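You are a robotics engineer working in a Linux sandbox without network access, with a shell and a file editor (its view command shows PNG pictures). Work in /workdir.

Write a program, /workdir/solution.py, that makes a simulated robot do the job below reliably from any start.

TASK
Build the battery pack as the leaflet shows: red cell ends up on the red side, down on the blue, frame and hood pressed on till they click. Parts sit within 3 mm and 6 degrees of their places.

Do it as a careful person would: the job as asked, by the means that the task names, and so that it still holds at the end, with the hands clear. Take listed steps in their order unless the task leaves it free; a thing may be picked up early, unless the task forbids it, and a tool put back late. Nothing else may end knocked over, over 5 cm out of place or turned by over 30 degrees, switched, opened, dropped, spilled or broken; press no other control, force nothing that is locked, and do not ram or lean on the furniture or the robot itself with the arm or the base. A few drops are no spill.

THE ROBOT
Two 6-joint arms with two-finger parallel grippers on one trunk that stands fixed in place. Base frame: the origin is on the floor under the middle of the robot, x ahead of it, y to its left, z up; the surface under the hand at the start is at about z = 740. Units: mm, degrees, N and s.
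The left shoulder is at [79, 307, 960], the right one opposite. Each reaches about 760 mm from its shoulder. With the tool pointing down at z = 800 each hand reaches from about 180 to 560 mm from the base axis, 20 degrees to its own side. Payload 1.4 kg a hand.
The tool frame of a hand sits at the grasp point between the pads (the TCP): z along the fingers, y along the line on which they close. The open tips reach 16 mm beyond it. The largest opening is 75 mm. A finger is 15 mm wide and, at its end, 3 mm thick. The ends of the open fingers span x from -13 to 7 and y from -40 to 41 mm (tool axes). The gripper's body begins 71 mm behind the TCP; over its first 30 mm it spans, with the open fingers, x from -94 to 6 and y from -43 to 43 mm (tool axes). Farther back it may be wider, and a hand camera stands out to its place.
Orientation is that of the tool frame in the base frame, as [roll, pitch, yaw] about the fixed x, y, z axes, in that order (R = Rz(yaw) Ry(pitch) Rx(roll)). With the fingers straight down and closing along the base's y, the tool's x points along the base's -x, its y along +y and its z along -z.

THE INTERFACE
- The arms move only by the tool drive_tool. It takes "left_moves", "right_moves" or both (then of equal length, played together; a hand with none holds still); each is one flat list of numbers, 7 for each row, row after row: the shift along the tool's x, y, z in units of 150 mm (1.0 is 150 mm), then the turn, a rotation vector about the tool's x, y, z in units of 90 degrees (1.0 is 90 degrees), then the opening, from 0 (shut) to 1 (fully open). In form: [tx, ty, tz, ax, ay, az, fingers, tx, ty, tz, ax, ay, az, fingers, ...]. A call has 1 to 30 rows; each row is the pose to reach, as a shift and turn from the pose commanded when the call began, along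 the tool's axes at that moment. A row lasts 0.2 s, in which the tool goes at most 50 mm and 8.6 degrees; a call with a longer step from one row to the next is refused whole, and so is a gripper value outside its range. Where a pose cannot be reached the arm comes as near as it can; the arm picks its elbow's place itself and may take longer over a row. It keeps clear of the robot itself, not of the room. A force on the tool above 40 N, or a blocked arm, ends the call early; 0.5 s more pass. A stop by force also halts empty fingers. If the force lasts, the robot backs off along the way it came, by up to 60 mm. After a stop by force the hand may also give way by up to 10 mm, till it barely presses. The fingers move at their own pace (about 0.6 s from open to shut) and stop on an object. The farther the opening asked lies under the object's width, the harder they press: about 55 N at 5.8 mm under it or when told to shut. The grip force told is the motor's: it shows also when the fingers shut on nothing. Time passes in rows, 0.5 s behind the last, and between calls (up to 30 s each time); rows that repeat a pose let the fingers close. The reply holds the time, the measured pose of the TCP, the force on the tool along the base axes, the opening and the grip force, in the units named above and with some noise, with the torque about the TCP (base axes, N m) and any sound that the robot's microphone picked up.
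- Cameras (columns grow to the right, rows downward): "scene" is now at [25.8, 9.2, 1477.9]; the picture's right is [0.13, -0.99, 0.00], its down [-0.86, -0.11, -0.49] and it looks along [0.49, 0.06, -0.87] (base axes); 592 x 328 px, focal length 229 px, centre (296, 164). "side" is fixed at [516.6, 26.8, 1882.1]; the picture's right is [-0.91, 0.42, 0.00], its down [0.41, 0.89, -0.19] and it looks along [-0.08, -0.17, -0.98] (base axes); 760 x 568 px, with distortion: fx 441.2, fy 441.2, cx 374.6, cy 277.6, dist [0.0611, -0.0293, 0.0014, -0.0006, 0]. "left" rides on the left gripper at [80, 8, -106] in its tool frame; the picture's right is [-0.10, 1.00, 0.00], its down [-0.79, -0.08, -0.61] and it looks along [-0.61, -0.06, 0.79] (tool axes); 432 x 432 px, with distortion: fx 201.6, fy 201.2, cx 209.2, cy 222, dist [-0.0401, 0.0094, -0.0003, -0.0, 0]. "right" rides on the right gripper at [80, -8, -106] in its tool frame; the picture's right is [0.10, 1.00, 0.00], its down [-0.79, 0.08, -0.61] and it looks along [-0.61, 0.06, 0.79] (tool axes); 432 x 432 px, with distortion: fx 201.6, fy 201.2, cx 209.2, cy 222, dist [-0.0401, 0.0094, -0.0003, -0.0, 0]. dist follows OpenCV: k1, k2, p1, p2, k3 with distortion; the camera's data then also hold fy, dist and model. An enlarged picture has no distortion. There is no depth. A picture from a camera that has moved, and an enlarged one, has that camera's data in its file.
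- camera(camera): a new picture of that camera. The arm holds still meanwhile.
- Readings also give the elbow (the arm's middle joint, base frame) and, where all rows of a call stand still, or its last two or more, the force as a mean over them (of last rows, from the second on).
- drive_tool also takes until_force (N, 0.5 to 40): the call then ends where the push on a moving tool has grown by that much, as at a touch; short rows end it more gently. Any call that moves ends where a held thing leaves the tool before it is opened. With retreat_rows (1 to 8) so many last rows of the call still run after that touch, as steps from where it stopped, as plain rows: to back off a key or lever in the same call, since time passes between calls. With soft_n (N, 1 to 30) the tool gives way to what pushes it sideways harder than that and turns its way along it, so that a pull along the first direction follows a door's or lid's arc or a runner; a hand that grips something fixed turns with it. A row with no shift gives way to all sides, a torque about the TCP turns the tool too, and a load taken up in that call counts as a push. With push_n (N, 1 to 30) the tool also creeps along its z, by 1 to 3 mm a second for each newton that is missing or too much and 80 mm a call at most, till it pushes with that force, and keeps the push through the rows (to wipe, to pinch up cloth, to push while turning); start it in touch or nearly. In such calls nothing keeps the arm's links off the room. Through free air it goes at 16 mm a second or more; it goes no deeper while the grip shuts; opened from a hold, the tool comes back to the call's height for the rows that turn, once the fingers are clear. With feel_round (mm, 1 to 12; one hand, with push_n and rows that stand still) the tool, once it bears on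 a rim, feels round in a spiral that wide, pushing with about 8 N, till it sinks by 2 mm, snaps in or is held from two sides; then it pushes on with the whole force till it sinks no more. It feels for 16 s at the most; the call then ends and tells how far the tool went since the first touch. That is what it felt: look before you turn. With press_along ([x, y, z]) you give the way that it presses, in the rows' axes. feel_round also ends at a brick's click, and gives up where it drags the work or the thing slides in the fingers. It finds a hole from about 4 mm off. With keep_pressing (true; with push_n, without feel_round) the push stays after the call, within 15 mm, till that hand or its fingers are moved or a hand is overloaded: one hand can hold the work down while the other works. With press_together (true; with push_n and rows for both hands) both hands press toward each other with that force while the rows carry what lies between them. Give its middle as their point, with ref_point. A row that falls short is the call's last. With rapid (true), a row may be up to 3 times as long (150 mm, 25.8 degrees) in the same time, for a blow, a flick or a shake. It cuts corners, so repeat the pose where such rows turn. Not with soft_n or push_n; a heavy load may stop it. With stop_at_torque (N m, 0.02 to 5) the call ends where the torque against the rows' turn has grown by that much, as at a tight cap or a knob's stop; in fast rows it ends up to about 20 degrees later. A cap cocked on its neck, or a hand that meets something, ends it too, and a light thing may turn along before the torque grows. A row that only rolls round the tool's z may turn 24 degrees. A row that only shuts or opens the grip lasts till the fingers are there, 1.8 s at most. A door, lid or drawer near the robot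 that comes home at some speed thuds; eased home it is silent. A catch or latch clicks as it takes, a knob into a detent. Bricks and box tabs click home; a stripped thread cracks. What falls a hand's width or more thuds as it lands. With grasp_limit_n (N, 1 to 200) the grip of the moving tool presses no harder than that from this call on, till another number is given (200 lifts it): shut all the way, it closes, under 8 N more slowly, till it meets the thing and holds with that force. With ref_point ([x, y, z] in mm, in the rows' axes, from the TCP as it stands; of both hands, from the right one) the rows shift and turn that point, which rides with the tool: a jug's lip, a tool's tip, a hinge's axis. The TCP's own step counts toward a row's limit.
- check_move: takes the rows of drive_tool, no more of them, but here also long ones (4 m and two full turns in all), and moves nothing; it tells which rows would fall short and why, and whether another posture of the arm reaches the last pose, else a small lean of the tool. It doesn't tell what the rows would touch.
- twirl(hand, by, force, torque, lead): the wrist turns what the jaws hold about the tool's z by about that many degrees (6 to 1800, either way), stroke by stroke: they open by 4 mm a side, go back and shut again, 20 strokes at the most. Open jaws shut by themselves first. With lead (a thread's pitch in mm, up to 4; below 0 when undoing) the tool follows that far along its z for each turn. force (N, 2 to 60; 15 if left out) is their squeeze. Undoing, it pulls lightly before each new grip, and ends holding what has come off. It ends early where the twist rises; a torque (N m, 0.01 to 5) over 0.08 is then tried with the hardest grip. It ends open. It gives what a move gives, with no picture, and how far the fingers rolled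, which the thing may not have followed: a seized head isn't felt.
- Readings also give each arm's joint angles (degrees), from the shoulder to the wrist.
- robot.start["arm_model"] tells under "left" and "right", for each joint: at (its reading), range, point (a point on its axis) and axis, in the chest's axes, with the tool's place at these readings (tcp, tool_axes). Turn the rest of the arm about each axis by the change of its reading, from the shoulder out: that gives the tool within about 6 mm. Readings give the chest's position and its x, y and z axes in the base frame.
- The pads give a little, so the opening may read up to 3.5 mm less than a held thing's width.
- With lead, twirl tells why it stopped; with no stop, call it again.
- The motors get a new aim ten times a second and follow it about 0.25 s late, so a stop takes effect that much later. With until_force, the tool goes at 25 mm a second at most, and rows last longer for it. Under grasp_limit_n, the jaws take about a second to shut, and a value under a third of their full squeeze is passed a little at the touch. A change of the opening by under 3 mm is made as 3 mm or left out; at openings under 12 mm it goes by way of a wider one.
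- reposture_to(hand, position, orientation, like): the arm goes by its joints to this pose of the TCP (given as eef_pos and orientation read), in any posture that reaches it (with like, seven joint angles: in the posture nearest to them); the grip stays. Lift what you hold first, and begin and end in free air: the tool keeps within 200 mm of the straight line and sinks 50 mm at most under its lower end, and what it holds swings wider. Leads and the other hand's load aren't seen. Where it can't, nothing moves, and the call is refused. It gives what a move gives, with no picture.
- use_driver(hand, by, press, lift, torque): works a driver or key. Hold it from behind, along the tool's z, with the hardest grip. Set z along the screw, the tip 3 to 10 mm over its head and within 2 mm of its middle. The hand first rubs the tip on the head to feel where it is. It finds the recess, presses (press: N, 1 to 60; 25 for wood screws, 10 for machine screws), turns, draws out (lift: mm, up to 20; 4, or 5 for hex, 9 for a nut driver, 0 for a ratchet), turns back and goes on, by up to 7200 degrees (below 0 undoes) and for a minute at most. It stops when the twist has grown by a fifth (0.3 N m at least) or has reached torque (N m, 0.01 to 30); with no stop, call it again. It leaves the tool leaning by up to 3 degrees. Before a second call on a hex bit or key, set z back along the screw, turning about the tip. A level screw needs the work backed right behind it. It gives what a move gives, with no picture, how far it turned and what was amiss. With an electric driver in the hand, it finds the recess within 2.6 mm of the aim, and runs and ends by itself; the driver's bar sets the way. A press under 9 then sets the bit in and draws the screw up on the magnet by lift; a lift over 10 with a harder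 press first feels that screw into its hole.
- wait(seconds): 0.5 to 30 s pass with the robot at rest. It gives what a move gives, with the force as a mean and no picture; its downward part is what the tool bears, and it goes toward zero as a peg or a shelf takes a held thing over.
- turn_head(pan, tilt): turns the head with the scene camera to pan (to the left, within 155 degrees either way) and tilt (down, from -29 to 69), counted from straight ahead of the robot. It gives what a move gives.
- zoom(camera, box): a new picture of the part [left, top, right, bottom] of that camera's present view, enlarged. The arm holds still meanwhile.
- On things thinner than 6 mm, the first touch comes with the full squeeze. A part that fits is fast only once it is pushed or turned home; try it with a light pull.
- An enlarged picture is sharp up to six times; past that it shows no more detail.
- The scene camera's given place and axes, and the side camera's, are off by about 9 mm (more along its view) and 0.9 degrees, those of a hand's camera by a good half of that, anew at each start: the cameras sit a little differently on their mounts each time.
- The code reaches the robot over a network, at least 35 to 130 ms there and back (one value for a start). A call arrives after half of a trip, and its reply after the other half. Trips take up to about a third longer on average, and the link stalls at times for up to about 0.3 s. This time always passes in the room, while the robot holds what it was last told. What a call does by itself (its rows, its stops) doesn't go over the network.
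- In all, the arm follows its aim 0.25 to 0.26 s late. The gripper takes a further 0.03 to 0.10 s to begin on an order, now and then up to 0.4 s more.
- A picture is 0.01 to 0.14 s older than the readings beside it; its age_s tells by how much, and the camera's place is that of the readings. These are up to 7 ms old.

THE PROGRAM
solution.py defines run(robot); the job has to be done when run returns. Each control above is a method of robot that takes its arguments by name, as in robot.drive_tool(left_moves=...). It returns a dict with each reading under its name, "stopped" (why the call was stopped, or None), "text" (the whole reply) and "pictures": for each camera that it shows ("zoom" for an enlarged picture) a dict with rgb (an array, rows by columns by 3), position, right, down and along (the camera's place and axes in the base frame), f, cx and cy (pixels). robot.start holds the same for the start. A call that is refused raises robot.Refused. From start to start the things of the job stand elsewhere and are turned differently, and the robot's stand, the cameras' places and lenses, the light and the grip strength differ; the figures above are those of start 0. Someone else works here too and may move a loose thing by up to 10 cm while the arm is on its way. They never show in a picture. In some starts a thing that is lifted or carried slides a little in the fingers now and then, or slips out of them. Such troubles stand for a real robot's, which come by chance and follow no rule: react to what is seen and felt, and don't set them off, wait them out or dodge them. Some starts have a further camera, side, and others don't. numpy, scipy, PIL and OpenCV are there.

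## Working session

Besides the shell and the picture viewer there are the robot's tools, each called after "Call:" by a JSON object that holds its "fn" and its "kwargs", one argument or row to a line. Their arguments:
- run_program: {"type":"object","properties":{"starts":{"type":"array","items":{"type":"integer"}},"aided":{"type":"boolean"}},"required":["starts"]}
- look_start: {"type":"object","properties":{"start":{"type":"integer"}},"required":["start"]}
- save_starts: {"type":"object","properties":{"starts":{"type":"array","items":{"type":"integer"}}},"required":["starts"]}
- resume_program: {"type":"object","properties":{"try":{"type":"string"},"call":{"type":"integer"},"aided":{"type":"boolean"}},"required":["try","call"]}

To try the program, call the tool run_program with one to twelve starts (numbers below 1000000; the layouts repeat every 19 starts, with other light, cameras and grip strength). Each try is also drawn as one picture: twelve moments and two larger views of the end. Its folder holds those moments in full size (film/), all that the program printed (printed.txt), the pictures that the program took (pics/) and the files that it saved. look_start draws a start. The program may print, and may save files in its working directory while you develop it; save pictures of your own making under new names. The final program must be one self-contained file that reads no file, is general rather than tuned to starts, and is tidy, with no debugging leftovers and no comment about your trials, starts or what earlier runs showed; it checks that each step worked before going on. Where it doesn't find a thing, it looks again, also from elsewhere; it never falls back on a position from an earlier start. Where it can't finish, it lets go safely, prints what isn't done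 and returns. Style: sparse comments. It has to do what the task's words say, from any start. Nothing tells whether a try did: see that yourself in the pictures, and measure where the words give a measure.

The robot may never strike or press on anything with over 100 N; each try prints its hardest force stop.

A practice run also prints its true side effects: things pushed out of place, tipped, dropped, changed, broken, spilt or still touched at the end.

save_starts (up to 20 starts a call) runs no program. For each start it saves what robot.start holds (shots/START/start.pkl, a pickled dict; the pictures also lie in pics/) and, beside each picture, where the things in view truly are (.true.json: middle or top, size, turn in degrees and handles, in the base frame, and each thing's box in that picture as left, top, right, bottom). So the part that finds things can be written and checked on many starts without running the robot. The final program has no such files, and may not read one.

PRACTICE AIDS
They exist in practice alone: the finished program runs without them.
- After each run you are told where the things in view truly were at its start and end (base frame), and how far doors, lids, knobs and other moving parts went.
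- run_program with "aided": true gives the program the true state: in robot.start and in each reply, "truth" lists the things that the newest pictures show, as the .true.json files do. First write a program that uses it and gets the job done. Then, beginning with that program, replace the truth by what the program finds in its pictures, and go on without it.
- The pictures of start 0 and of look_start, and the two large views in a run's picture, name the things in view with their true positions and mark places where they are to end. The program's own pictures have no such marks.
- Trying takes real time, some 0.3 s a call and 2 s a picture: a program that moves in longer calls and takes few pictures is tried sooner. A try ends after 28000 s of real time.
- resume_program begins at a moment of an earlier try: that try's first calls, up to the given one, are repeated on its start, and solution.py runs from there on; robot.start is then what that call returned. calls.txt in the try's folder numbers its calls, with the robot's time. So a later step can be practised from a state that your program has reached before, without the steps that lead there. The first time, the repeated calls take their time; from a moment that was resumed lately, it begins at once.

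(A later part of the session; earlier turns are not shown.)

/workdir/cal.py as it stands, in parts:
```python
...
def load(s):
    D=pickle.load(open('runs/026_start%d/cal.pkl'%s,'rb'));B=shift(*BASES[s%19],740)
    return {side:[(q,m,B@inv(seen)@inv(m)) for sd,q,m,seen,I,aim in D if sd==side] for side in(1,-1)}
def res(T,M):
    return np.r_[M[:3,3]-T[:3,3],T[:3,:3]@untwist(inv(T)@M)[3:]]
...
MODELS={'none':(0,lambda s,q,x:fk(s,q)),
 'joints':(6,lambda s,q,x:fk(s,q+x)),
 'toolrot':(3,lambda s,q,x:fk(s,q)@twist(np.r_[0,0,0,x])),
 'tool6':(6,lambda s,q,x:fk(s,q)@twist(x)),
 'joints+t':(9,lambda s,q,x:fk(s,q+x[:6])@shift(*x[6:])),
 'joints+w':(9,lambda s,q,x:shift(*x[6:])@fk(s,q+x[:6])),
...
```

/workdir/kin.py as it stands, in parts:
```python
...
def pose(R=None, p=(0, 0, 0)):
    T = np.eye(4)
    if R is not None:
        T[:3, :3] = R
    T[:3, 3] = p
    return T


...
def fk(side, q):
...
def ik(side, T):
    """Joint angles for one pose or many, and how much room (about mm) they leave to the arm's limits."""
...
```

```bash
cd /workdir && cat survey.py parts.py
```

```text
from parts import *  #dev


def stitch(full, tiles):
    """One large picture from enlarged parts of the head camera's view."""
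    f = tiles[0]['f']
    k = f / full['f']
    size = tuple(np.round(np.array(full['rgb'].shape[1::-1]) * k).astype(int))
    coarse = cv2.resize(full['rgb'], size, interpolation=cv2.INTER_LINEAR).astype(np.float32)
    out, cx, cy = coarse.copy(), full['cx'] * k, full['cy'] * k
    for tile in tiles:
        s = f / tile['f']
        M = np.array([[s, 0, cx - tile['cx'] * s], [0, s, cy - tile['cy'] * s]])
        part = cv2.warpAffine(tile['rgb'].astype(np.float32), M, size, borderValue=(-1e4,) * 3)
        ok = part[..., 0] >= 0
        out[ok] = part[ok] * np.median((coarse[ok] + 1) / (part[ok] + 1), axis=0)
    return dict(full, rgb=np.clip(out, 0, 255).astype(np.uint8), f=f, cx=cx, cy=cy)


def spread_out(spots, yaws, rest):
    poses = np.tile([pose(rz(a), (0, 0, TABLE)) @ rest for a in yaws], (len(spots), 1, 1, 1))
    poses[..., :2, 3] += np.asarray(spots)[:, None]
    return poses.reshape(-1, 4, 4)


def loose(T, along, yaw, firm=.3, tilt=.3):
    """Spread of a pose that may slide and turn on the bench, in the thing's own axes."""
    up = np.abs(T[2, :3]) > .7
    return np.r_[np.where(up, firm, along), np.where(up, yaw, tilt)]


class Survey:
    """What one picture shows on the bench."""
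    STEP = 4.
    # kind, way of resting, colour, height of that colour, size, turns to try, least score
    SOUGHT = [('holder', UPRIGHT, 'yellow', 22, 90, range(0, 180, 4), .55),
              ('frame', UPRIGHT, 'white', 12, 60, range(0, 180, 4), .5),
              ('board', UPRIGHT, 'green', 3, 50, range(0, 360, 6), .45),
              ('red', UPRIGHT, 'red', 8, 50, range(0, 360, 4), .55),
              ('blue', UPRIGHT, 'blue', 8, 50, range(0, 360, 4), .55),
              ('hood', HOOD_LYING, 'clear', 32, 70, range(0, 360, 10), .5),
              ('hood', UPRIGHT, 'clear', 42, 70, range(0, 180, 10), .5),
              ('hood', HOOD_ON_END, 'clear', 54, 70, range(0, 360, 10), .5),
              ('plus', UPRIGHT, 'green', 30, 20, [0], .55),
              ('minus', UPRIGHT, 'green', 45, 20, [0], .5),
              ('plus', CELL_LYING, 'green', 12, 30, range(0, 360, 10), .7)]

    def __init__(self, view):
        self.view, self.eye = view, inv(view.cam)
        xs, ys = np.arange(130, 900, self.STEP), np.arange(-800, 820, self.STEP)
        self.xy = grid(xs, ys, 0)[:, :2].reshape(len(xs), -1, 2)
        middle = (np.abs(self.xy - (400, 0)) < (170, 400)).all(2) & (self.plan(view.level, 0) > 0)
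        self.maps = view.colours(np.median(self.plan(view.img, 0)[middle], axis=0))
        bare = cv2.morphologyEx((self.plan(self.maps['bench'], 0) > .5).astype(np.uint8), cv2.MORPH_OPEN, np.ones((5, 5)))
        label = cv2.connectedComponents(bare, connectivity=4)[1]
        self.bare = label == np.bincount(label[label > 0]).argmax()
        self.walls = self.find_leaflet() + self.find_bins()
        hull = cv2.convexHull(cv2.findNonZero(self.bare.astype(np.uint8)))
        self.bench = cv2.fillConvexPoly(np.zeros_like(bare), hull, 1) > 0
        for wall in self.walls:
            self.bench &= ~self.covered(wall, 0)

    def plan(self, img, z):
        """The picture as a plan of the level z over the bench."""
        uv = self.view.pixel(apply(self.eye, np.dstack([self.xy, np.full(self.xy.shape[:2], TABLE + z)])))
        return (self.view.sample(img, uv).T * self.view.inside(uv, 0).T).T

    def covered(self, thing, z):
        X = np.c_[self.xy.reshape(-1, 2), np.full(self.xy[..., 0].size, TABLE + z)]
        eye = self.view.cam[:3, 3]
        beyond = eye + (X - eye) * (eye[2] - TABLE + 9) / (eye[2] - TABLE - z)
        back = inv(thing.T)
        return thing.shape.hides(apply(back, eye), apply(back, beyond), 2).reshape(self.xy.shape[:2])

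    def blobs(self, colour, least):
        mask = cv2.morphologyEx((self.plan(self.maps[colour], 0) > .4).astype(np.uint8), cv2.MORPH_CLOSE, np.ones((3, 3)))
        n, label, stats, _ = cv2.connectedComponentsWithStats(mask)
        return [self.xy[label == i] for i in range(1, n) if stats[i, 4] * self.STEP ** 2 > least]

    def find_leaflet(self):
        found = [b for b in self.blobs('white', 7000) if b[:, 0].max() > 880 and abs(b[:, 1].mean()) < 450]
        if not found:
            return []
        blob = max(found, key=len)
        foot = np.array([(blob[blob[:, 1] == y, 0].min(), y) for y in np.unique(blob[:, 1])])
        slope, x0 = max(((s, x - s * y) for s in np.arange(-.3, .3, .01) for x, y in foot[::6]),
                        key=lambda line: (np.abs(foot[:, 0] - line[0] * foot[:, 1] - line[1]) < 5).sum())
        ys = foot[np.abs(foot[:, 0] - slope * foot[:, 1] - x0) < 7, 1]
        middle, half = (ys.min() + ys.max()) / 2, max(np.ptp(ys) / 2, 420 - np.ptp(ys) / 2) + 4
        s = Shape()
        s.box(0, 200, -half, half, -10, 300, '')
        return [Thing('wall', pose(rz(-np.arctan(slope) / DEG) @ ry(24), (x0 + slope * middle, middle, TABLE)), s)]

    def find_bins(self):
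        walls = []
        for side in (-1, 1):
            found = [b for b in self.blobs('blue', 4000) if side * b[:, 1].mean() > 250]
            if found:
                blob = np.vstack(found)
                x, y = np.percentile(blob[:, 0], .5) - 4, side * (np.percentile(side * blob[:, 1], 1) - 4)
                s = Shape()
                for back, top in ((0, 85), (20, 175), (120, 240)):
                    s.box(0, 500, side * back, side * 350, 0, top, '')
                walls.append(Thing('wall', shift(x, y, TABLE), s))
        return walls

    def search(self, kind, rest, colour, height, size, yaws, least, taken, count):
        """The best places for one way that a part can rest, each with its score."""
        shape, k = SHAPES[kind], int(size / self.STEP) | 1
        level = self.plan(self.maps[colour], height)
        dense = cv2.blur(level, (k, k)) * self.bench * (cv2.blur(level, (31, 31)) < (.4 if kind in CELLS else 2))
        for other in taken:
            dense = dense * ~self.covered(other, height)
        peak = (dense > .08) & (dense > (.35 if kind in CELLS else .75) * cv2.dilate(dense, np.ones((k, k))))
        spots = self.xy[peak][np.argsort(-dense[peak])[:1500]]
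        if not len(spots):
            return []
        poses, found = spread_out(spots, yaws, rest), []
        score = np.concatenate([painted(self.view, self.maps, shape, self.eye @ poses[i:i + 4000])
                                for i in range(0, len(poses), 4000)])
        spots, turn = np.repeat(spots, len(yaws), 0), np.arange(len(score)) % len(yaws)
        while len(found) < count and score.max() > least:
            near = norm(spots - spots[score.argmax()]) < size * .7
            sectors = [turn // 3 == j for j in range(len(yaws) // 3)] if kind == 'hood' else [True]
            found.append(max((self.fit(kind, poses[np.where(near & sector, score, -1).argmax()]) for sector in sectors),
                             key=lambda c: c[0]))
            score[near] = -1
        return found

    def fit(self, kind, rest):
        shape, T = SHAPES[kind], self.eye @ rest
        T = slide(self.view, shape, [T], 14 if kind == 'hood' else 6)
        ray = apply(self.view.cam, T[:3, 3]) - self.view.cam[:3, 3]
        T = self.eye @ pose(rest[:3, :3], self.view.cam[:3, 3] + ray * (rest[2, 3] - self.view.cam[2, 3]) / ray[2])
        T, quality, _ = refine(self.view, shape, T, loose(rest, 6, 6), reach=(6, 4, 3))
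        thing = Thing(kind, self.view.cam @ T)
        thing.note = (quality, painted(self.view, self.maps, shape, T[None])[0])  #dev
        score = quality + min(1, painted(self.view, self.maps, shape, T[None])[0])
        return score * (quality > (.45 if kind in CELLS else .25)), thing

    def find_base(self):
        found = self.search('base', UPRIGHT, 'black', 44, 60, range(-180, 180, 6), .6, [], 1)
        return found[0][1] if found and found[0][0] > 1 else None

    def find_parts(self, kinds, taken):
        """The holder and the listed parts, as far as they are seen outside the things already taken."""
        wanted, found, candidates = list(kinds) + ['holder'], [], []
        for kind, *how in self.SOUGHT:
            if kind in wanted or kind in CELLS and set(CELLS) & set(wanted):
                candidates += self.search(kind, *how, taken, 12 if kind in CELLS else 1)
        self.all = candidates  #dev
        for score, thing in sorted(candidates, key=lambda c: (c[1].kind in CELLS and lean(c[1].T) > 45, -c[0])):
            rivals = [t for t in found if t.kind != 'holder' and thing.kind != 'holder']
            least = 1.1 if thing.kind not in CELLS else 1.45 if lean(thing.T) > 45 else 1.2
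            if score < least or any(self.overlap(thing, rival) for rival in rivals):
                continue
            if thing.kind == 'plus' and lean(thing.T) > 45 and 'minus' in wanted:
                thing = Thing('minus', thing.T @ pose(rx(180), (0, 0, 70)))
            if thing.kind in wanted:
                wanted.remove(thing.kind)
                found.append(thing)
        for holder in (t for t in found if t.kind == 'holder'):
            for cell in found:
                if cell.kind in CELLS and holder.shape.distance(apply(inv(holder.T), cell.T[:3, 3])) < 2:
                    ray = self.view.cam[:3, 3] - cell.T[:3, 3]
                    cell.T = cell.rough = shift(*ray * 4 / ray[2]) @ cell.T
        return found

    def overlap(self, thing, other):
        back, eye = inv(other.T), self.view.cam[:3, 3]
        return other.shape.hides(apply(back, eye), apply(back, [eye + (thing.centre - eye) * 1.2]), 0)[0]
from vis import *  #dev

# Part frames: x across, y along, z up from the underside. The pack's frame lies on the bench, blue side at +x.
POCKETS = [(x, y) for x in (-13, 13) for y in (-26, 0, 26)]
PINS = [(x, y) for x in (-13, 13) for y in (-44, 44)]
STUD = 24.
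CELLS, FLAT = ('plus', 'minus'), ('frame', 'red', 'blue', 'board')


def circle(x, y, r, zs, n=12):
    return np.array([(x + r * np.cos(a), y + r * np.sin(a), z) for z in zs for a in np.arange(n) * 2 * np.pi / n])


def border(x, y, z):
    return np.r_[grid((-x, x), np.linspace(-y, y, 9), z), grid(np.linspace(-x, x, 5), (-y, y), z)]


def base_shape():
    s = Shape()
    s.box(-54.1, 54.1, -84.2, 84.2, 0, 10, 't', 6)
    s.box(-34.9, -28.5, -56, 56, 14.2, 33.8)
    s.box(28.5, 34.9, -56, 56, 14.2, 33.8, 'tv')
    s.box(-28.5, 28.5, -55, 55, 10, 33, '')
    s.box(-28.4, 28.4, -50, 50, 33.8, 43.7, 'tv')
    for x, y in POCKETS:
        s.ring(x, y, 43.7, 10.9, 18)
    for k in (-1, 1):
        s.rod(0, 13 * k, 5, 43.7, 71)
        s.ring(0, 13 * k, 72, 4.4, 10)
        s.line((-43.5, 64.5 * k, 19.5), (43.5, 64.5 * k, 19.5), 6)
        s.box(-43.5, 43.5, 57 * k, 64.5 * k, 10, 19.5, '')
        for j in (-1, 1):
            s.box(36 * k, 43.5 * k, 16 * j, 64.5 * j, 10, 19.5, '')
            s.line((43.5 * k, 16 * j, 19.5), (43.5 * k, 64.5 * j, 19.5), 6)
    s.paint('black', .5, grid(range(-24, 25, 8), range(-45, 46, 9), 44))
    s.paint('red', .5, grid((-34, -31), range(-52, 53, 8), 33.8))
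    s.paint('red', -.3, border(47, 70, 12))
    return s


def cell_shape(red_up):
    s = Shape()
    red, plain, way = (70, 0, 1) if red_up else (0, 70, -1)
    s.rod(0, 0, 10.55, 1, 69)
    for z, r, n in ((.1, 9.9, 24), (0, 8.7, 16), (55.7, 10.55, 28), (63.9, 10.55, 28), (69.9, 9.8, 24), (70, 4.6, 10)):
        s.ring(0, 0, plain + way * z, r, n)
    body, cap = circle(0, 0, 8, plain + way * np.arange(12, 48, 5)), circle(0, 0, 9, [red - 3 * way])
    s.paint('green', .7 if red_up else 1., body, body * (1, 1, 0) / 8)
    s.paint('green', -.2, circle(0, 0, 5, [plain]), (0, 0, -way))
    s.paint('red', -.7, circle(0, 0, 7.5, [plain]), (0, 0, -way))
    if red_up:
        s.paint('red', .3, cap, cap * (1, 1, 0) / 9)
        s.paint('red', .2, circle(0, 0, 7.5, [red]))
    return s


def frame_shape():
    s = Shape()
    s.box(-28.5, 28.5, -50, 50, 0, 12)
    for x, y in POCKETS:
        s.ring(x, y, 12, 12.3, 20)
    for x, y in PINS:
        s.rod(x, y, 2, 12, 18)
        s.ring(x, y, 19, 1.2, 6)
    s.paint('white', 1, np.r_[border(26, 47, 12), grid(0, (-40, -13, 13, 40), 12)])
    s.paint('white', -.5, border(39, 60, 6))
    s.paint('white', -.5, [(x, y, 6) for x, y in POCKETS])
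    return s


def bar_shape(colour, r):
    s = Shape()
    s.box(-10, 10, -49.5, 49.5, 0, 8)
    s.rect(-4.1, 4.1, -35.6, 35.6, 8)
    for y in (-44, 44):
        s.ring(0, y, 8, 2.9, 10)
    s.rod(0, STUD, r, 8, 26.5)
    s.ring(0, STUD, 28, r - 1.5, 14)
    s.ring(0, STUD, 26.5, r, 14)
    s.paint(colour, 1, border(7.5, 47, 8))
    s.paint(colour, -.7, border(18, 58, 4))
    s.paint('yellow', .15, [(0, STUD, z) for z in (16, 20, 24, 28)])
    return s


def board_shape():
    s = Shape()
    s.box(-24, 24, -36, 36, 0, 3)
    s.box(-10.9, 10.9, -6.8, 6.8, 3, 18.8, gap=2)
    s.rect(-8, 8, -4, 4, 18.8, 2)
    for x, y, r, colour in ((-13, STUD, 7.5, 'red'), (13, -STUD, 6, 'blue')):
        s.ring(x, y, 3, r, 16)
        s.ring(x, y, 3, r + 2.9, 20)
        s.paint(colour, .2, circle(x, y, r + 1.5, [3]))
    s.paint('green', .7, border(22, 34, 3))
    s.paint('green', -.6, border(30, 42, 2))
    s.paint('white', .1, border(9.5, 5.5, 18.8))
    return s


def hood_shape():
    s = Shape()
    s.box(-32.5, 32.5, -54, 54, 0, 83, gap=3)
    s.box(-5.3, 5.3, -21.8, 21.8, 83, 99, gap=2)
    for k in (-1, 1):
        s.paint('clear', .4, grid(31 * k, np.linspace(-50, 50, 7), np.linspace(4, 79, 5)), (k, 0, 0))
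        s.paint('clear', .2, grid(np.linspace(-29, 29, 5), 52 * k, np.linspace(4, 79, 5)), (0, k, 0))
    s.paint('black', .2, grid(0, range(-16, 17, 4), 98))
    s.paint('black', -.2, grid(0, range(-16, 17, 4), -15), (0, 0, -1))
    return s


def holder_shape():
    s = Shape()
    s.box(-50, 50, -75, 75, 0, 22, gap=4)
    s.paint('yellow', 1, np.r_[border(47, 72, 22), border(8, 65, 22)])
    s.paint('yellow', -.7, border(66, 90, 11))
    return s


def finger_section(z):
    """Back edge (x) and thickness of a finger at this z of the tool."""
    return np.interp(z, (-60, -18.7, 16), (-72, -36.8, -5.2)), np.interp(z, (-60, -31.7, -11.4, 16), (25, 15.8, 7.5, 2.9))


def finger_outline(width):
    s = Shape()
    flank = [(5.4, 3.06, 14.5), (5.6, 7.48, -11.35), (5.8, 15.78, -31.66)]
    inner = [(4.2, 3.95, -36.66), (7.1, .18, 3.34), (5.3, 0, 16), (-5.2, 0, 16), (-17.2, 0, 3.34), (-36.8, 1.25, -18.66)]
    for k in (-1, 1):
        for chain, gap in ((flank, 2), (inner, 2.5), ([(5.3, 0, 16), (5.3, 2, 16)], .4)):
            chain = (np.array(chain) + (0, width / 2, 0)) * (1, k, 1)
            for a, b in zip(chain, chain[1:]):
                s.line(a, b, gap)
    return s


def gripper_shape(width, whole=False):
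    s = Shape()
    s.box(-94, 8, -60, 60, -100, -58, '')
    if whole:
        s.box(-90, 2, -46, 46, -260, -100, '')
        s.box(0, 105, -28, 28, -128, -84, '')
    levels = (16.5, 12, 7, 1, -6, -13, -21, -30, -40, -50, -60)
    for z1, z0 in zip(levels, levels[1:]):
        back, thick = finger_section(z0)
        for k in (-1, 1):
            s.box(back, 7, k * width / 2, k * (width / 2 + thick), z0, z1, '')
    return s


SHAPES = dict(base=base_shape(), plus=cell_shape(True), minus=cell_shape(False), frame=frame_shape(),
              red=bar_shape('red', 6), blue=bar_shape('blue', 4.5), board=board_shape(), hood=hood_shape(),
              holder=holder_shape())
NAMES = dict(plus='cell with its red end up', minus='cell with its red end down', frame='frame', red='red bus bar',
             blue='blue bus bar', board='circuit board', hood='hood')
SEATS = ([('minus', shift(13, y, 14)) for y in (0, -26, 26)] + [('plus', shift(-13, y, 14)) for y in (0, -26, 26)] +
         [('frame', shift(0, 0, 72)), ('blue', pose(rz(180), (13, 0, 84))), ('red', shift(-13, 0, 84)),
          ('board', shift(0, 0, 92)), ('hood', shift(0, 0, 34))])
UPRIGHT, CELL_LYING, HOOD_LYING = pose(), pose(ry(90), (-35, 0, 10.5)), pose(ry(90), (-41.5, 0, 32.5))
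HOOD_ON_END = pose(rx(90), (0, 41.5, 54))


def symmetries(kind):
    return np.array([pose(rz(a)) for a in range(0, 360, 10 if kind in CELLS else 180 if kind in ('frame', 'hood') else 360)])


class Thing:
    def __init__(self, kind, T, shape=None):
        self.kind, self.T, self.shape = kind, T, shape or SHAPES[kind]
        self.rough = T  # where the head camera saw it; None once a hand camera has
        self.middle = np.mean(self.shape.bounds(), 0)

    @property
    def centre(self):
        return apply(self.T, self.middle)
```

```bash
cd /workdir && cat vis.py trace_.py build.py dev.py x3.py xb.sh xbegin.py sm.py bd.py lg tp.py
```

```text
from kin import *  #dev


class Shape:
    """Boxes and upright rods, with the edges and colours that a picture shows of them."""

    def __init__(self):
        self.points, self.tangents, self.boxes, self.rods, self.paints = [], [], [], [], []

    def paint(self, colour, weight, points, normals=(0, 0, 1)):
        points = np.array(points, float)
        self.paints.append((colour, weight, points, np.broadcast_to(normals, points.shape)))

    def line(self, a, b, gap=2.5):
        a, b = np.array(a, float), np.array(b, float)
        n = max(1, int(norm(b - a) / gap + .37))
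        self.points += list(a + np.outer((np.arange(n) + .5) / n, b - a))
        self.tangents += [(b - a) / norm(b - a)] * n

    def rect(self, x0, x1, y0, y1, z, gap=2.5):
        corners = [(x0, y0, z), (x1, y0, z), (x1, y1, z), (x0, y1, z)]
        for i in range(4):
            self.line(corners[i - 1], corners[i], gap)

    def ring(self, x, y, z, r, n=24):
        for a in np.arange(n) * 2 * np.pi / n:
            self.points.append(np.array([x + r * np.cos(a), y + r * np.sin(a), z]))
            self.tangents.append(np.array([-np.sin(a), np.cos(a), 0]))

    def box(self, x0, x1, y0, y1, z0, z1, edges='tbv', gap=2.5):
        """edges: those of the top (t), of the bottom (b) and the vertical ones (v)."""
        self.boxes.append(np.array([[min(x0, x1), min(y0, y1), z0], [max(x0, x1), max(y0, y1), z1]], float))
        if 't' in edges:
            self.rect(x0, x1, y0, y1, z1, gap)
        if 'b' in edges:
            self.rect(x0, x1, y0, y1, z0, gap)
        if 'v' in edges:
            for x, y, _ in grid((x0, x1), (y0, y1), 0):
                self.line((x, y, z0), (x, y, z1), gap * .7)

    def rod(self, x, y, r, z0, z1):
        self.rods.append((x, y, r, z0, z1))

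    def joined(self, other, at):
        """This shape with another one standing at that point."""
        s = Shape()
        s.points, s.tangents = self.points + [p + at for p in other.points], self.tangents + other.tangents
        s.boxes += self.boxes + [box + at for box in other.boxes]
        s.rods = self.rods + [tuple(np.add(rod, (at[0], at[1], 0, at[2], at[2]))) for rod in other.rods]
        return s

    def edges(self, eye):
        points, tangents = list(self.points), list(self.tangents)
        for x, y, r, z0, z1 in self.rods:
            d = eye[:2] - (x, y)
            middle, half = np.arctan2(d[1], d[0]), np.arccos(min(1, r / norm(d)))
            n = int((z1 - z0) / 1.7 + .37)
            for a in (middle - half, middle + half):
                points += [(x + r * np.cos(a), y + r * np.sin(a), z0 + (z1 - z0) * (k + .5) / n) for k in range(n)]
                tangents += [(0, 0, 1.)] * n
        return np.array(points), np.array(tangents)

    def hides(self, eye, P, grow=-.25):
        d = P - eye
        d = np.where(np.abs(d) < 1e-9, 1e-9, d)
        end = 1 - (.8 + 2 * max(grow, 0)) / norm(d)
        out = np.zeros(len(P), bool)
        for lo, hi in self.boxes:
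            a, b = (lo - grow - eye) / d, (hi + grow - eye) / d
            out |= np.maximum(np.minimum(a, b).max(1), 0) < np.minimum(np.maximum(a, b).min(1), end)
        A = (d[:, :2] ** 2).sum(1)
        for x, y, r, z0, z1 in self.rods:
            e = eye[:2] - (x, y)
            B = d[:, :2] @ e
            s = np.sqrt(np.maximum(B * B - A * (e @ e - (r + grow) ** 2), 0))
            a, b = (z0 - grow - eye[2]) / d[:, 2], (z1 + grow - eye[2]) / d[:, 2]
            enter = np.maximum(np.maximum((-B - s) / A, np.minimum(a, b)), 0)
            out |= enter < np.minimum(np.minimum((s - B) / A, np.maximum(a, b)), end)
        return out

    def distance(self, P):
        gaps = [np.maximum(lo - P, P - hi) for lo, hi in self.boxes]
        gaps += [np.stack([norm(P[..., :2] - (x, y)) - r, np.maximum(z0 - P[..., 2], P[..., 2] - z1)], -1)
                 for x, y, r, z0, z1 in self.rods]
        return np.min([norm(np.maximum(d, 0)) + np.minimum(d.max(-1), 0) for d in gaps], 0)

    def bounds(self):
        corners = self.boxes + [np.array([[x - r, y - r, z0], [x + r, y + r, z1]]) for x, y, r, z0, z1 in self.rods]
        return np.min(corners, (0, 1)), np.max(corners, (0, 1))

    def corners(self):
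        return grid(*np.transpose(self.bounds()))


def ramp(x, lo, hi):
    return np.clip((x - lo) / (hi - lo), 0, 1).astype(np.float32)


def camera_pose(picture):
    u, _, v = np.linalg.svd(np.array([picture['right'], picture['down'], picture['along']]).T)
    return pose(u @ v, picture['position'])


class View:
    def __init__(self, picture):
        self.rgb, self.f, self.centre = picture['rgb'], picture['f'], np.array([picture['cx'], picture['cy']]) - .5
        self.cam = camera_pose(picture)
        self.size = np.array(self.rgb.shape[1::-1])
        self.img = cv2.GaussianBlur(self.rgb.astype(np.float32), (0, 0), .9)
        self.gx = cv2.Sobel(self.img, cv2.CV_32F, 1, 0, scale=.125)
        self.gy = cv2.Sobel(self.img, cv2.CV_32F, 0, 1, scale=.125)
        self.level = cv2.GaussianBlur(self.img.mean(2), (0, 0), 2) + 25
        self.edge_maps = []

    def colours(self, bench):
        """How much each pixel looks like each colour, given the colour of the bench top."""
        r, g, b = np.moveaxis(self.img / bench.astype(np.float32) + .08, 2, 0)
        s = (r + g + b) / 3
        grey = ramp((np.maximum(np.maximum(r, g), b) - np.minimum(np.minimum(r, g), b)) / s, .42, .28)
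        tint = (b - r) / s
        return dict(red=ramp((r - 1.25 * np.maximum(g, b)) / s, .15, .5),
                    blue=ramp((b - np.maximum(r, g)) / s, .22, .5),
                    green=ramp((g - r) / s, .12, .3) * ramp((g - b) / s, -.1, 0),
                    yellow=ramp((g - b) / s, .3, .55) * ramp((r - g) / s, 0, .15),
                    white=ramp(s, 1.35, 1.7) * grey, black=ramp(s, .75, .6) * grey,
                    clear=ramp(tint, .05, .13) * ramp(tint, .55, .4) * ramp((b - g) / s, -.01, .04),
                    bench=ramp(np.hypot(r - g, b - g) / s, .13, .08) * ramp(s, .55, .65) * ramp(s, 1.6, 1.45))

    def pixel(self, X):
        return X[..., :2] / np.maximum(X[..., 2:], 1) * self.f + self.centre

    def inside(self, uv, rim=3):
        return ((uv > rim) & (uv < self.size - 1 - rim)).all(-1)

    @staticmethod
    def sample(img, uv):
        uv = uv.astype(np.float32)
        return cv2.remap(img, uv[..., 0], uv[..., 1], cv2.INTER_LINEAR, borderMode=cv2.BORDER_REPLICATE)

    @staticmethod
    def strength(across, along, level):
        w = np.maximum(across - 1.5 * along - .6, 0) / level
        return w * w / (w * w + .045 ** 2)

    def peaks(self, uv, n, reach):
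        """Offsets and strengths of the edges that cross each normal."""
        s = np.arange(-reach - 1, reach + 2.)
        t = n[:, ::-1] * (-1, 1)
        at = uv[:, None] + s[None, :, None] * n[:, None]
        gx = sum(self.sample(self.gx, at + k * t[:, None]) for k in (-1.5, 0, 1.5)) / 3
        gy = sum(self.sample(self.gy, at + k * t[:, None]) for k in (-1.5, 0, 1.5)) / 3
        across, along = (norm(gx * d[:, None, :1] + gy * d[:, None, 1:]) for d in (n, t))
        a, b, c = across[:, :-2], across[:, 1:-1], across[:, 2:]
        top = (b > a) & (b >= c) & self.inside(at[:, 1:-1])
        return (s[1:-1] + top * .5 * (a - c) / np.minimum(a - 2 * b + c, -1e-6),
                top * self.strength(across, along, self.sample(self.level, at))[:, 1:-1])

    def edge_map(self, k):
        """Nearness of edges whose normal points the k-th of eight ways."""
        for a in np.arange(len(self.edge_maps), 8) * np.pi / 8:
            c, s = np.float32(np.cos(a)), np.float32(np.sin(a))
            w = self.strength(norm(self.gx * c + self.gy * s), norm(self.gy * c - self.gx * s), self.level)
            w = cv2.GaussianBlur(cv2.dilate(w, np.ones((3, 3))), (0, 0), 1.2)
            self.edge_maps.append(w - .5 * cv2.GaussianBlur(w, (0, 0), 7))
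        return self.edge_maps[k]


def painted(view, maps, shape, poses):
    """How well the colours in the picture agree with the shape at each of these poses (camera frame)."""
    total = np.zeros(len(poses))
    for colour, weight, P, N in shape.paints:
        turned = poses[:, :3, :3].transpose(0, 2, 1)
        X = P @ turned + poses[:, None, :3, 3]
        uv = view.pixel(X)
        u, v = np.moveaxis(np.clip(np.round(uv), 0, view.size - 1).astype(int), 2, 0)
        seen = (((N @ turned) * X).sum(2) < -.15 * norm(X)) & view.inside(uv, 0)
        total += weight * ((maps[colour][v, u] * seen).sum(1) + .2) / (seen.sum(1) + .5)
    return total


def visible(view, shape, T, others=()):
    """Edge points of the shape at T (camera frame) that nothing hides, with their pixels and normals."""
    eye = inv(T)[:3, 3]
    P, tangents = shape.edges(eye)
    X = apply(T, P)
    uv = view.pixel(X)
    t = view.pixel(X + .1 * tangents @ T[:3, :3].T) - uv
    ok = (X[:, 2] > 20) & view.inside(uv) & (norm(t) * X[:, 2] > .025 * view.f) & ~shape.hides(eye, P)
    for other, at in others:
        ok[ok] = ~other.hides(inv(at)[:3, 3], apply(inv(at), X[ok]), .4)
    return P[ok], uv[ok], (t[ok] / norm(t[ok])[:, None])[:, ::-1] * (-1, 1)


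def match(offsets, strengths, guess, sigma):
    k = strengths * np.exp(-.5 * ((offsets - guess[:, None]) / sigma) ** 2)
    total = k.sum(1) + 1e-9
    return (k * offsets).sum(1) / total, total / (total + .15)


def refine(view, shape, T, spread, others=(), reach=(8, 4, 3), prior=None):
    """Fit a pose to the picture's edges; spread is how far (mm, degrees) it may lie from the prior.

    Gives the pose, the share of the edges that were found, and the information matrix of the fit.
    """
    prior = T if prior is None else prior
    stiff = np.diag(1 / np.square(spread))
    for r in reach:
        P, uv, n = visible(view, shape, T, others)
        if len(P) < 12:
            return T, 0., stiff
        offsets, strengths = view.peaks(uv, n, r)
        X = apply(T, P)
        slope = np.c_[n, -(n * X[:, :2]).sum(1) / X[:, 2]] * view.f / X[:, 2:] @ T[:3, :3]
        J, x, x0 = np.c_[slope, np.cross(P, slope) * DEG], np.zeros(6), untwist(inv(T) @ prior)
        for sigma in np.geomspace(r * .55, max(.8, r * .2), 6):
            target, weight = match(offsets, strengths, J @ x, sigma)
            weighted = J.T * weight / (4 * sigma ** 2)
            information = weighted @ J + stiff
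            x = np.linalg.solve(information, weighted @ target + stiff @ x0)
        T = T @ twist(x)
    return T, float(match(offsets, strengths, J @ x, 1.)[1].mean()), information


def slide(view, shape, poses, span, others=()):
    """Of these poses, each slid across the picture by up to span pixels, the one whose edges agree best."""
    span = int(np.clip(span, 3, 150))
    pad = span + 1
    maps = [np.pad(view.edge_map(k), pad) for k in range(8)]
    g = np.arange(-span, span + 1) / span
    bias = 1 - .1 * (g[:, None] ** 2 + g ** 2)
    best = (0, poses[0])
    for T in poses:
        P, uv, n = visible(view, shape, T, others)
        if len(P) < 12:
            continue
        ways = np.round(np.arctan2(n[:, 1], n[:, 0]) / np.pi * 8).astype(int) % 8
        total = bias * sum(maps[k][v:v + 2 * span + 1, u:u + 2 * span + 1]
                           for (u, v), k in zip(np.round(uv).astype(int) + 1, ways)) / (len(P) + 20)
        v, u = np.unravel_index(total.argmax(), total.shape)
        if total[v, u] > best[0]:
            step = np.array([u - span, v - span, 0]) * apply(T, P)[:, 2].mean() / view.f
            best = (total[v, u], shift(*step) @ T)
    return best[1]
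import numpy as np,os,pickle,time
from dev import draw
from PIL import Image
_log=open('log.txt','w');_n=[0];T0=time.time();now=[0]
def log(*a,level=1):
    a=[('%.2f'%x if isinstance(x,(float,np.floating)) else x) for x in a]
    print(*a,file=_log,flush=True)
def snap(tag,view,items):
    _n[0]+=1;os.makedirs('s',exist_ok=True);Image.fromarray(draw(view,items,1.25)).save('s/%03d_%s.jpg'%(_n[0],tag),quality=88);return _n[0]
KNOWN=('time_s','left_','right_','chest','head ','right joints','left joints','stops so far')
def extra(r):
    now[0]=r['time_s']
    for l in r['text'].split('\n'):
        if l and not l.startswith(KNOWN): log('  TEXT',r['time_s'],l[:300])
import sys,re
final=len(sys.argv)>1 and sys.argv[1]=='final'
out=[]
for m in 'kin vis parts survey plan arm eyes job'.split():
    lines=open(f'/workdir/{m}.py').read().split('\n')
    lines=[l for l in lines if not re.match(r'from \w+ import \*  #dev',l) and not (final and l.endswith('#dev'))]
    out.append('\n'.join(lines).strip('\n'))
    if m=='kin' and not final: out.append("import sys,glob;sys.path.insert(0,'/workdir')\nfrom trace_ import *\nSTOP=SKIP=FROM=0\n"+';'.join(sys.argv[2:]))
open('/workdir/solution.py','w').write('\n\n\n'.join(out)+'\n')
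import pickle,sys,json,glob,time
from parts import *
from PIL import Image
np.set_printoptions(precision=2,suppress=True,linewidth=200)
BASES={0:(580,-40),1:(580,10),2:(580,-90),3:(630,-140),4:(630,60),5:(680,60),6:(630,60),7:(630,-40),8:(680,-40),9:(630,160),10:(680,-40),11:(630,-90),12:(580,-40),13:(630,-140),14:(630,260),15:(630,60),16:(580,-40),17:(630,10),18:(630,60)}
def conv(t):
    n,c,y=t['name'],t['centre'],t['yaw'];p=(c[0],c[1],740)
    if 'cell' in n and 'holder' not in n: return Thing('minus',shift(c[0],c[1],744)) if t['tilt']>90 else Thing('plus',shift(*p))
    for k,kind,a in (('holder','holder',90),('frame','frame',90),('red bus','red',90),('blue bus','blue',-90),('board','board',90)):
        if k in n: return Thing(kind,pose(rz(y+a),p))
    if 'hood' in n: return Thing('hood',pose(rz(y-90)@ry(90),(c[0],c[1],772.5))@shift(0,0,-49.5))
def truth(s):
    seen={}
    for f in sorted(glob.glob(f'/workdir/shots/{s%19}/pics/*.true.json')):
        for t in json.load(open(f))['things']: seen[(t['name'],tuple(t['centre']))]=t
    out=[x for x in map(conv,seen.values()) if x]+[Thing('base',shift(*BASES[s%19],740))]
    if not any(t.kind=='holder' for t in out):
        c=[t for t in seen.values() if 'cell' in t['name'] and t['tilt']>90];m=np.mean([t['centre'] for t in c],0);R=rz(c[0]['yaw']+90)
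        out.append(Thing('holder',pose(R,(m[0],m[1],740))@shift(-8.3,0,0)))
    return out
def draw(v,items,k=1.5):
    im=cv2.resize((255*(v.rgb/255.)**.7).astype(np.uint8),None,fx=k,fy=k,interpolation=cv2.INTER_CUBIC)
    for i,(s,T,*o) in enumerate(items):
        for u in visible(v,s,T,*o)[1]: cv2.circle(im,tuple(np.round(((u+.5)*k-.5)*8).astype(int)),6,[(255,0,255),(255,255,0),(0,255,255)][i%3],-1,cv2.LINE_AA,3)
    return im
def sheet(ims,out,cols=3):
    h=max(i.shape[0] for i in ims);w=max(i.shape[1] for i in ims);M=np.zeros((h*((len(ims)+cols-1)//cols),w*cols,3),np.uint8)
    for k,i in enumerate(ims): M[k//cols*h:k//cols*h+i.shape[0],k%cols*w:k%cols*w+i.shape[1]]=i
    Image.fromarray(M).save(out)


def run(robot):
    j=Job(robot);j.regroup();data=[]
    old=j.learn
    def learn(arm,thing,seen,information):
        data.append((arm.side,arm.q.copy(),arm.mount.copy(),seen,information,arm.aim.copy()));return old(arm,thing,seen,information)
    j.learn=learn
    rng=np.random.default_rng(1)
    for arm in j.arms:
        n=0
        for k in range(3000):
            az=arm.azimuth(j.base.centre)+rng.uniform(-45,45);R=tool(az+rng.uniform(-25,25),rng.uniform(-15,85),rng.uniform(-95,95))
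            cam=j.base.centre-rz(az)@ry(rng.uniform(12,75))@(rng.uniform(150,400),0,0)
            T=pose(R,cam-R@arm.mount[:3,3]);X=apply(inv(T@arm.mount),j.base.centre)
            if X[2]<0 or norm(X[:2])/X[2]>.6 or arm.reach(T)[1]<10 or j.clearance(arm,T[None],np.array([75.]),gains=False)[0]<35: continue
            try:
                j.travel(arm,T,75);ok=j.observe(arm,[j.base],25)[0]
            except Trouble as e: log('T',e);continue
            n+=1
            if n>=22: break
    pickle.dump(data,open('cal.pkl','wb'));j.withdraw()
#!/bin/bash
# xb.sh expfile [dev vars] : dev build with run() replaced by the experiment's
f=$1; shift; cd /workdir; python3 build.py dev "$@"; cat $f >> solution.py


def begin(robot, arms=(0, 1)):
    J = Job(robot)
    skipped, J.todo = J.todo[:SKIP], J.todo[SKIP:]
    if FROM:
        S = Survey(View(stitch(*pickle.load(open('/workdir/runs/%s/survey0.pkl' % FROM, 'rb')))))
        J.base, J.walls, J.bench = S.find_base(), S.walls, cv2.convexHull(S.xy[S.bench].astype(np.float32))
    for kind, seat in skipped:
        if kind in CELLS or kind == 'frame': J.base.shape = J.base.shape.joined(SHAPES[kind], seat[:3, 3])
        else: J.placed.append(Thing(kind, J.base.T @ seat))
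    J.survey()
    for k in arms: J.calibrate(J.arms[k])
    return J
"""sm.py RUN : one line per start"""
import sys,glob,re
for d in sorted(glob.glob('/workdir/runs/%s_*'%sys.argv[1]),key=lambda d:int(d.split('start')[1])):
    L=open(d+'/log.txt').read().split('\n');out=[];cur=''
    for l in L:
        if l.startswith('TAKE'): w=l.split();out.append(w[1][:2]+w[2][0].upper()+('' if w[3]=='final' else '>'))
        elif l.startswith('DRAG'): out.append('drag')
        elif l.startswith('PRESS'): out[-1]+='P'
        elif l.startswith('  sunk'): out[-1]+='.'
        elif l.startswith('  SLIP'): out[-1]+='~'
        elif l.startswith('  GATE'): out[-1]+='g'
        elif l.startswith('TROUBLE'):
            t='DROP' if 'left the tool' in l else 'BLOCK' if 'blocked' in l else 'FORCE' if 'stopped' in l else re.sub(r'the |\[.*','',l[8:]).strip()
            t='[%s]'%t
            if out and out[-1].startswith(t): out[-1]+='+'
            else: out.append(t)
        elif l.startswith('END'): out.append(l)
    print(d.split('start')[1]+':',' '.join(out))
import sys,glob,re,numpy as np
from dev import BASES
np.set_printoptions(precision=1,suppress=True,linewidth=200)
for d in sorted(glob.glob('runs/%s_*'%sys.argv[1])):
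    L=open(d+'/log.txt').read().split('\n');s=int(d.split('start')[1])%19;rows=[]
    for i,l in enumerate(L[:-1]):
        if re.match(r'  see \d+ . base',l) and 'offset' in L[i+1]:
            m=re.findall(r'\[(.*?)\]',L[i+1]);rows.append((l.split()[2],np.array(m[0].split(),float),np.array(m[1].split(),float)[:2]-BASES[s]))
    if not rows: continue
    print(d[5:],*[rows[k][2].round().astype(int) for k in (2,5,len(rows)//4,len(rows)//2,-1)],*[a+str([r for r in rows if r[0]==a][-1][1]) for a in 'lr' if any(r[0]==a for r in rows)])
#!/bin/bash
# lg RUN [from-pattern] : compact log
f=$(ls -d /workdir/runs/$1* | tail -1)/log.txt
if [ -n "$2" ]; then sed -n "/$2/,\$p" $f; else cat $f; fi | grep -v "${V:-offset\|  mv \|LAG}" | sed 's/  */ /g;s/\[ /[/g' | cut -c1-170
from plan import *
from dev import *
class A:
    def __init__(s,side): s.side=side;s.hand=Hand((80,8*side,-106));s.name='L' if side>0 else 'R';s.tcp=fk(side,np.array([85*side,-10,80,75,0,0.]));s.parked=True
    def azimuth(s,p): return np.arctan2(p[1]-300*s.side,p[0]-60)/DEG
    def reach(s,T): return ik(s.side,T)
def world(s):
    P=Planner();P.arms=[A(1),A(-1)];tr=truth(s);P.base=[t for t in tr if t.kind=='base'][0];P.loose=[t for t in tr if t.kind!='base'];bx,by=P.base.T[:2,3]
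    w=Shape();w.box(0,200,-214,214,-10,300,'');P.walls=[Thing('wall',pose(ry(24),(bx+110,by,740)),w)]
    for side in(-1,1):
        w=Shape()
        for back,top in ((0,85),(20,175),(120,240)): w.box(0,500,side*back,side*350,0,top,'')
        P.walls.append(Thing('wall',shift(bx-114,by+side*521,740),w))
    P.bench=np.array([(bx-510,by-690),(900,by-690),(900,by+690),(bx-510,by+690)],np.float32)
    return P
def tl(T): return int(round(np.arctan2(T[:2,2]@-T[:2,0]/max(norm(T[:2,0]),1e-6) if abs(T[2,0])<.99 else -T[2,0],-T[2,2])/DEG))
if __name__=='__main__':
  for s in map(int,sys.argv[1:]):
    P=world(s);out=[];t0=time.time()
    for kind,seat in SEATS:
        c=[t for t in P.loose if t.kind==kind]
        if not c: out.append(kind+':none');continue
        hops=[(P.plan(t,seat,0),t) for t in c];hops=[h for h in hops if h[0]]
        t=min(hops,key=lambda h:h[0].cost)[1] if hops else c[0];txt=''
        for k in range(5):
            h=P.plan(t,seat)
            if not h: txt+='FAIL'+str(np.round(t.centre[:2]).astype(int));break
            txt+=f'{h.arm.name}{tl(h.source@h.grip) if not h.tow else ("W" if h.width<5 else "H")+str(np.round(ik(h.arm.side,h.source@h.grip)[0]).astype(int).tolist())+str(np.round(ik(h.arm.side,h.target@h.grip)[0]).astype(int).tolist())}';t.T=h.target
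            if h.final: txt+=f'({h.cost:.0f})';break
            txt+='>'
        P.loose.remove(t);t.T=P.base.T@seat;P.placed.append(t);out.append(kind[:2]+':'+txt)
    print(s,'%.0fs'%(time.time()-t0),' '.join(out),flush=True)
```

```bash
cd /workdir && cat > cal2.py <<'E'
from cal import *
rows=[]
for s in (3,11,5,2):
    st=pickle.load(open('shots/%d/start.pkl'%s,'rb'))
    for side,D in load(s).items():
        f=MODELS['joints+w'][1];W=np.array([1,1,1,3,3,3])
        R=lambda x:np.array([res(f(side,q,x),M) for q,m,M in D])
        x=least_squares(lambda x:np.r_[(R(x)*W).ravel(),x*.05],np.zeros(9),loss='soft_l1',f_scale=3).x
        n='left' if side>0 else 'right'
        q0=ik(side,pose(Rotation.from_euler('xyz',st[n+'_orientation'],degrees=True).as_matrix(),st[n+'_eef_pos']))[0]
        print(s,side,x.round(1),'q0',q0.round(),'disp at start',res(fk(side,q0),f(side,q0,x)).round(1))
        rows.append((side,x))
def disp(qr): return np.array([res(fk(s,qr*(s,1,1,1,s,s)),MODELS['joints+w'][1](s,qr*(s,1,1,1,s,s),x))[:3] for s,x in rows])
r=least_squares(lambda qr:np.r_[disp(qr).ravel(),(qr-(0,10,100,70,0,0))*.02],np.array([0,10,100,70,0,0.]))
print(r.x,fk(1,r.x));print(disp(r.x))
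E
python3 cal2.py
```

```text
3 1 [ -0.9   1.5  -1.5  -6.3  -1.7  -0.  -34.    6.7   5.5] q0 [22.  6. 92. 81. -0. 22.] disp at start [-3.3 19.8  2.3  3.9 -5.2 -0.7]
3 -1 [ 0.1 -0.6  0.8  3.   0.4 -2.7 13.8  1.9 -3. ] q0 [ 8.  3. 95. 82. -0.  8.] disp at start [-2.1 -3.  -1.2 -0.8  3.2  2.9]
11 1 [-0.3 -0.   0.4 -0.4 -1.7  2.7 -1.  -2.1  0.6] q0 [ 27.   5. 101.  74.  -1.  27.] disp at start [-2.7  3.1 -0.1  1.5  0.9 -3. ]
11 -1 [ -0.    0.3  -0.4  -5.4   0.4   0.3 -26.7  -1.4   3.5] q0 [16. 14. 90. 77. -0. 16.] disp at start [-2.9  4.6  0.4  1.2 -5.4 -0.3]
5 1 [-0.2 -0.2  0.1  3.1 -0.8  0.7 11.   1.3 -4.1] q0 [ 41.   4. 102.  74.  -1.  41.] disp at start [ 0.2 -5.6 -1.2 -1.3  2.8 -0.9]
5 -1 [-0.4 -0.4  0.7  0.4 -2.   4.1  3.9 -8.  -1.2] q0 [-25.   5. 100.  74.   1. -25.] disp at start [ 1.4  1.1 -2.6  2.1 -0.2 -4.5]
2 1 [ 0.4  0.2  0.2 -0.9  0.8 -2.4 -4.9  3.1  1.8] q0 [29.  6. 87. 86. -1. 29.] disp at start [-1.7  2.3 -0.7 -0.5 -0.8  2.8]
2 -1 [ 0.6 -0.3  1.4  1.5  1.1 -2.6 11.5  0.5  1.5] q0 [ 0.  5. 88. 87.  0. -0.] disp at start [-0.1 -2.1 -0.8 -1.   2.7  3.2]
[-4.53 38.56 52.45 86.49 -1.73  0.03] [[ -1.     0.08   0.05 456.25]
 [  0.08   1.     0.03 273.68]
 [ -0.04   0.03  -1.   980.21]
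 [  0.     0.     0.     1.  ]]
[[-2.29  2.66 -0.86]
 [-1.48 -1.42 -0.03]
 [-0.35  2.85 -0.44]
 [-2.42 -0.43  0.99]
 [-2.01  3.77 -1.09]
 [-0.49 -1.84 -1.25]
 [-1.81  1.33 -0.97]
 [ 0.47 -1.35 -0.2 ]]
```

```bash
cd /workdir && mkdir -p old/v026 && cp kin.py vis.py parts.py survey.py plan.py arm.py eyes.py job.py old/v026/ && cat ed.py && grep -n "fk(\|ik(\|forearm(\|jacobian(\|300 \*\|\.offset\|trusted" plan.py arm.py eyes.py job.py th.py th2.py tc.py | cut -c1-150
```

```text
def sub(fn,a,b,cnt=1):
    s=open('/workdir/'+fn).read()
    assert a in s,(fn,a)
    open('/workdir/'+fn,'w').write(s.replace(a,b,cnt))
def between(fn,a,b,new):
    s=open('/workdir/'+fn).read();i=s.index(a);j=s.index(b,i) if b else len(s)
    open('/workdir/'+fn,'w').write(s[:i]+new+s[j:])
plan.py:129:        P = np.concatenate([arm.hand.spheres(Ts, widths), forearm(arm.side, ik(arm.side, Ts)[0])], 1)
plan.py:147:        inward = (Ts[..., :2, 2] * (Ts[..., :2, 3] - (60, 300 * arm.side))).sum(-1) < 250
plan.py:317:            inward = np.array([60, 300 * arm.side]) - T[:2, 3]
plan.py:321:            qs = np.array([ik(arm.side, T)[0] for T in corners])
plan.py:327:        home = fk(arm.side, np.array([0, -5, 85, 55, 0, 0.]))
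plan.py:334:            Ts = np.array([start] + [fk(arm.side, q) for q in qs])
arm.py:17:        self.offset, self.trusted, self.lead = np.zeros(6), np.zeros(6), np.array([-PLAY, PLAY])
arm.py:23:        self.mount = inv(fk(self.side, self.q)) @ camera_pose(self.lens)
arm.py:28:        self.q = ik(self.side, pose(turn.as_matrix(), reply[self.name + '_eef_pos']))[0]
arm.py:35:        return fk(self.side, self.q + self.offset)
arm.py:38:        return np.arctan2(point[1] - 300 * self.side, point[0] - 60) / DEG
arm.py:41:        q, room = ik(self.side, T)
arm.py:42:        read = q - self.offset
arm.py:49:        T = fk(self.side, q)
arm.py:60:            step = untwist(inv(fk(self.side, last)) @ fk(self.side, pending[-1]))
arm.py:66:                back = inv(fk(self.side, last))
arm.py:68:            calls[-1].append((last, untwist(back @ fk(self.side, last))))
arm.py:81:        return jacobian(self.side, self.q + self.offset if q is None else q, point)[:3].T @ force / STIFFNESS
arm.py:88:        qs = np.array(qs) - self.offset
arm.py:113:        qs, room = ik(self.side, np.array([start @ twist(step * k) for k in t * t * (3 - 2 * t)]))
arm.py:120:        qs = np.r_[[self.q + self.offset], qs]
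arm.py:121:        Ts = np.array([fk(self.side, q) for q in qs])
arm.py:130:        q = self.q + self.offset
arm.py:134:        J = jacobian(self.side, q, point) / leeway[:, None]
arm.py:146:        way = jacobian(self.side, self.q + self.offset, point)[:3, 1]
arm.py:152:        self.follow([self.q + self.offset + step * k for k in np.linspace(0, 1, 6)[1:]], free=False)
eyes.py:44:                self.move(arm, fk(arm.side, q))
eyes.py:65:            self.doubt[joints, joints] += (arm.offset - arm.trusted) ** 2
eyes.py:66:            arm.offset = arm.trusted
eyes.py:165:        log('      offset', arm.offset, 'at', thing.T[:3, 3], 'left', untwist(inv(thing.T) @ view.cam @ seen), level=2)  #dev
eyes.py:167:            arm.trusted, self.sighted = arm.offset, True
eyes.py:199:            return fk(each.side, each.q + each.offset + x[JOINTS[self.arms.index(each)]])
eyes.py:232:            each.offset = each.offset + x[joints]
job.py:44:        log('TAKE', thing.kind, arm.name, 'final' if hop.final else 'tow' if hop.tow else 'stage', 'q', ik(arm.side, hop.source @ hop.grip)[
job.py:142:        log('INSERT', thing.kind, 'q', ik(arm.side, goal(mouth, aside))[0], now)  #dev
job.py:199:        log('PRESS', thing.kind, arm.name, ik(arm.side, goal(0))[0], now)  #dev
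th.py:7:        q=lambda T:np.round(ik(h.arm.side,T@h.grip)[0]).astype(int).tolist()
```

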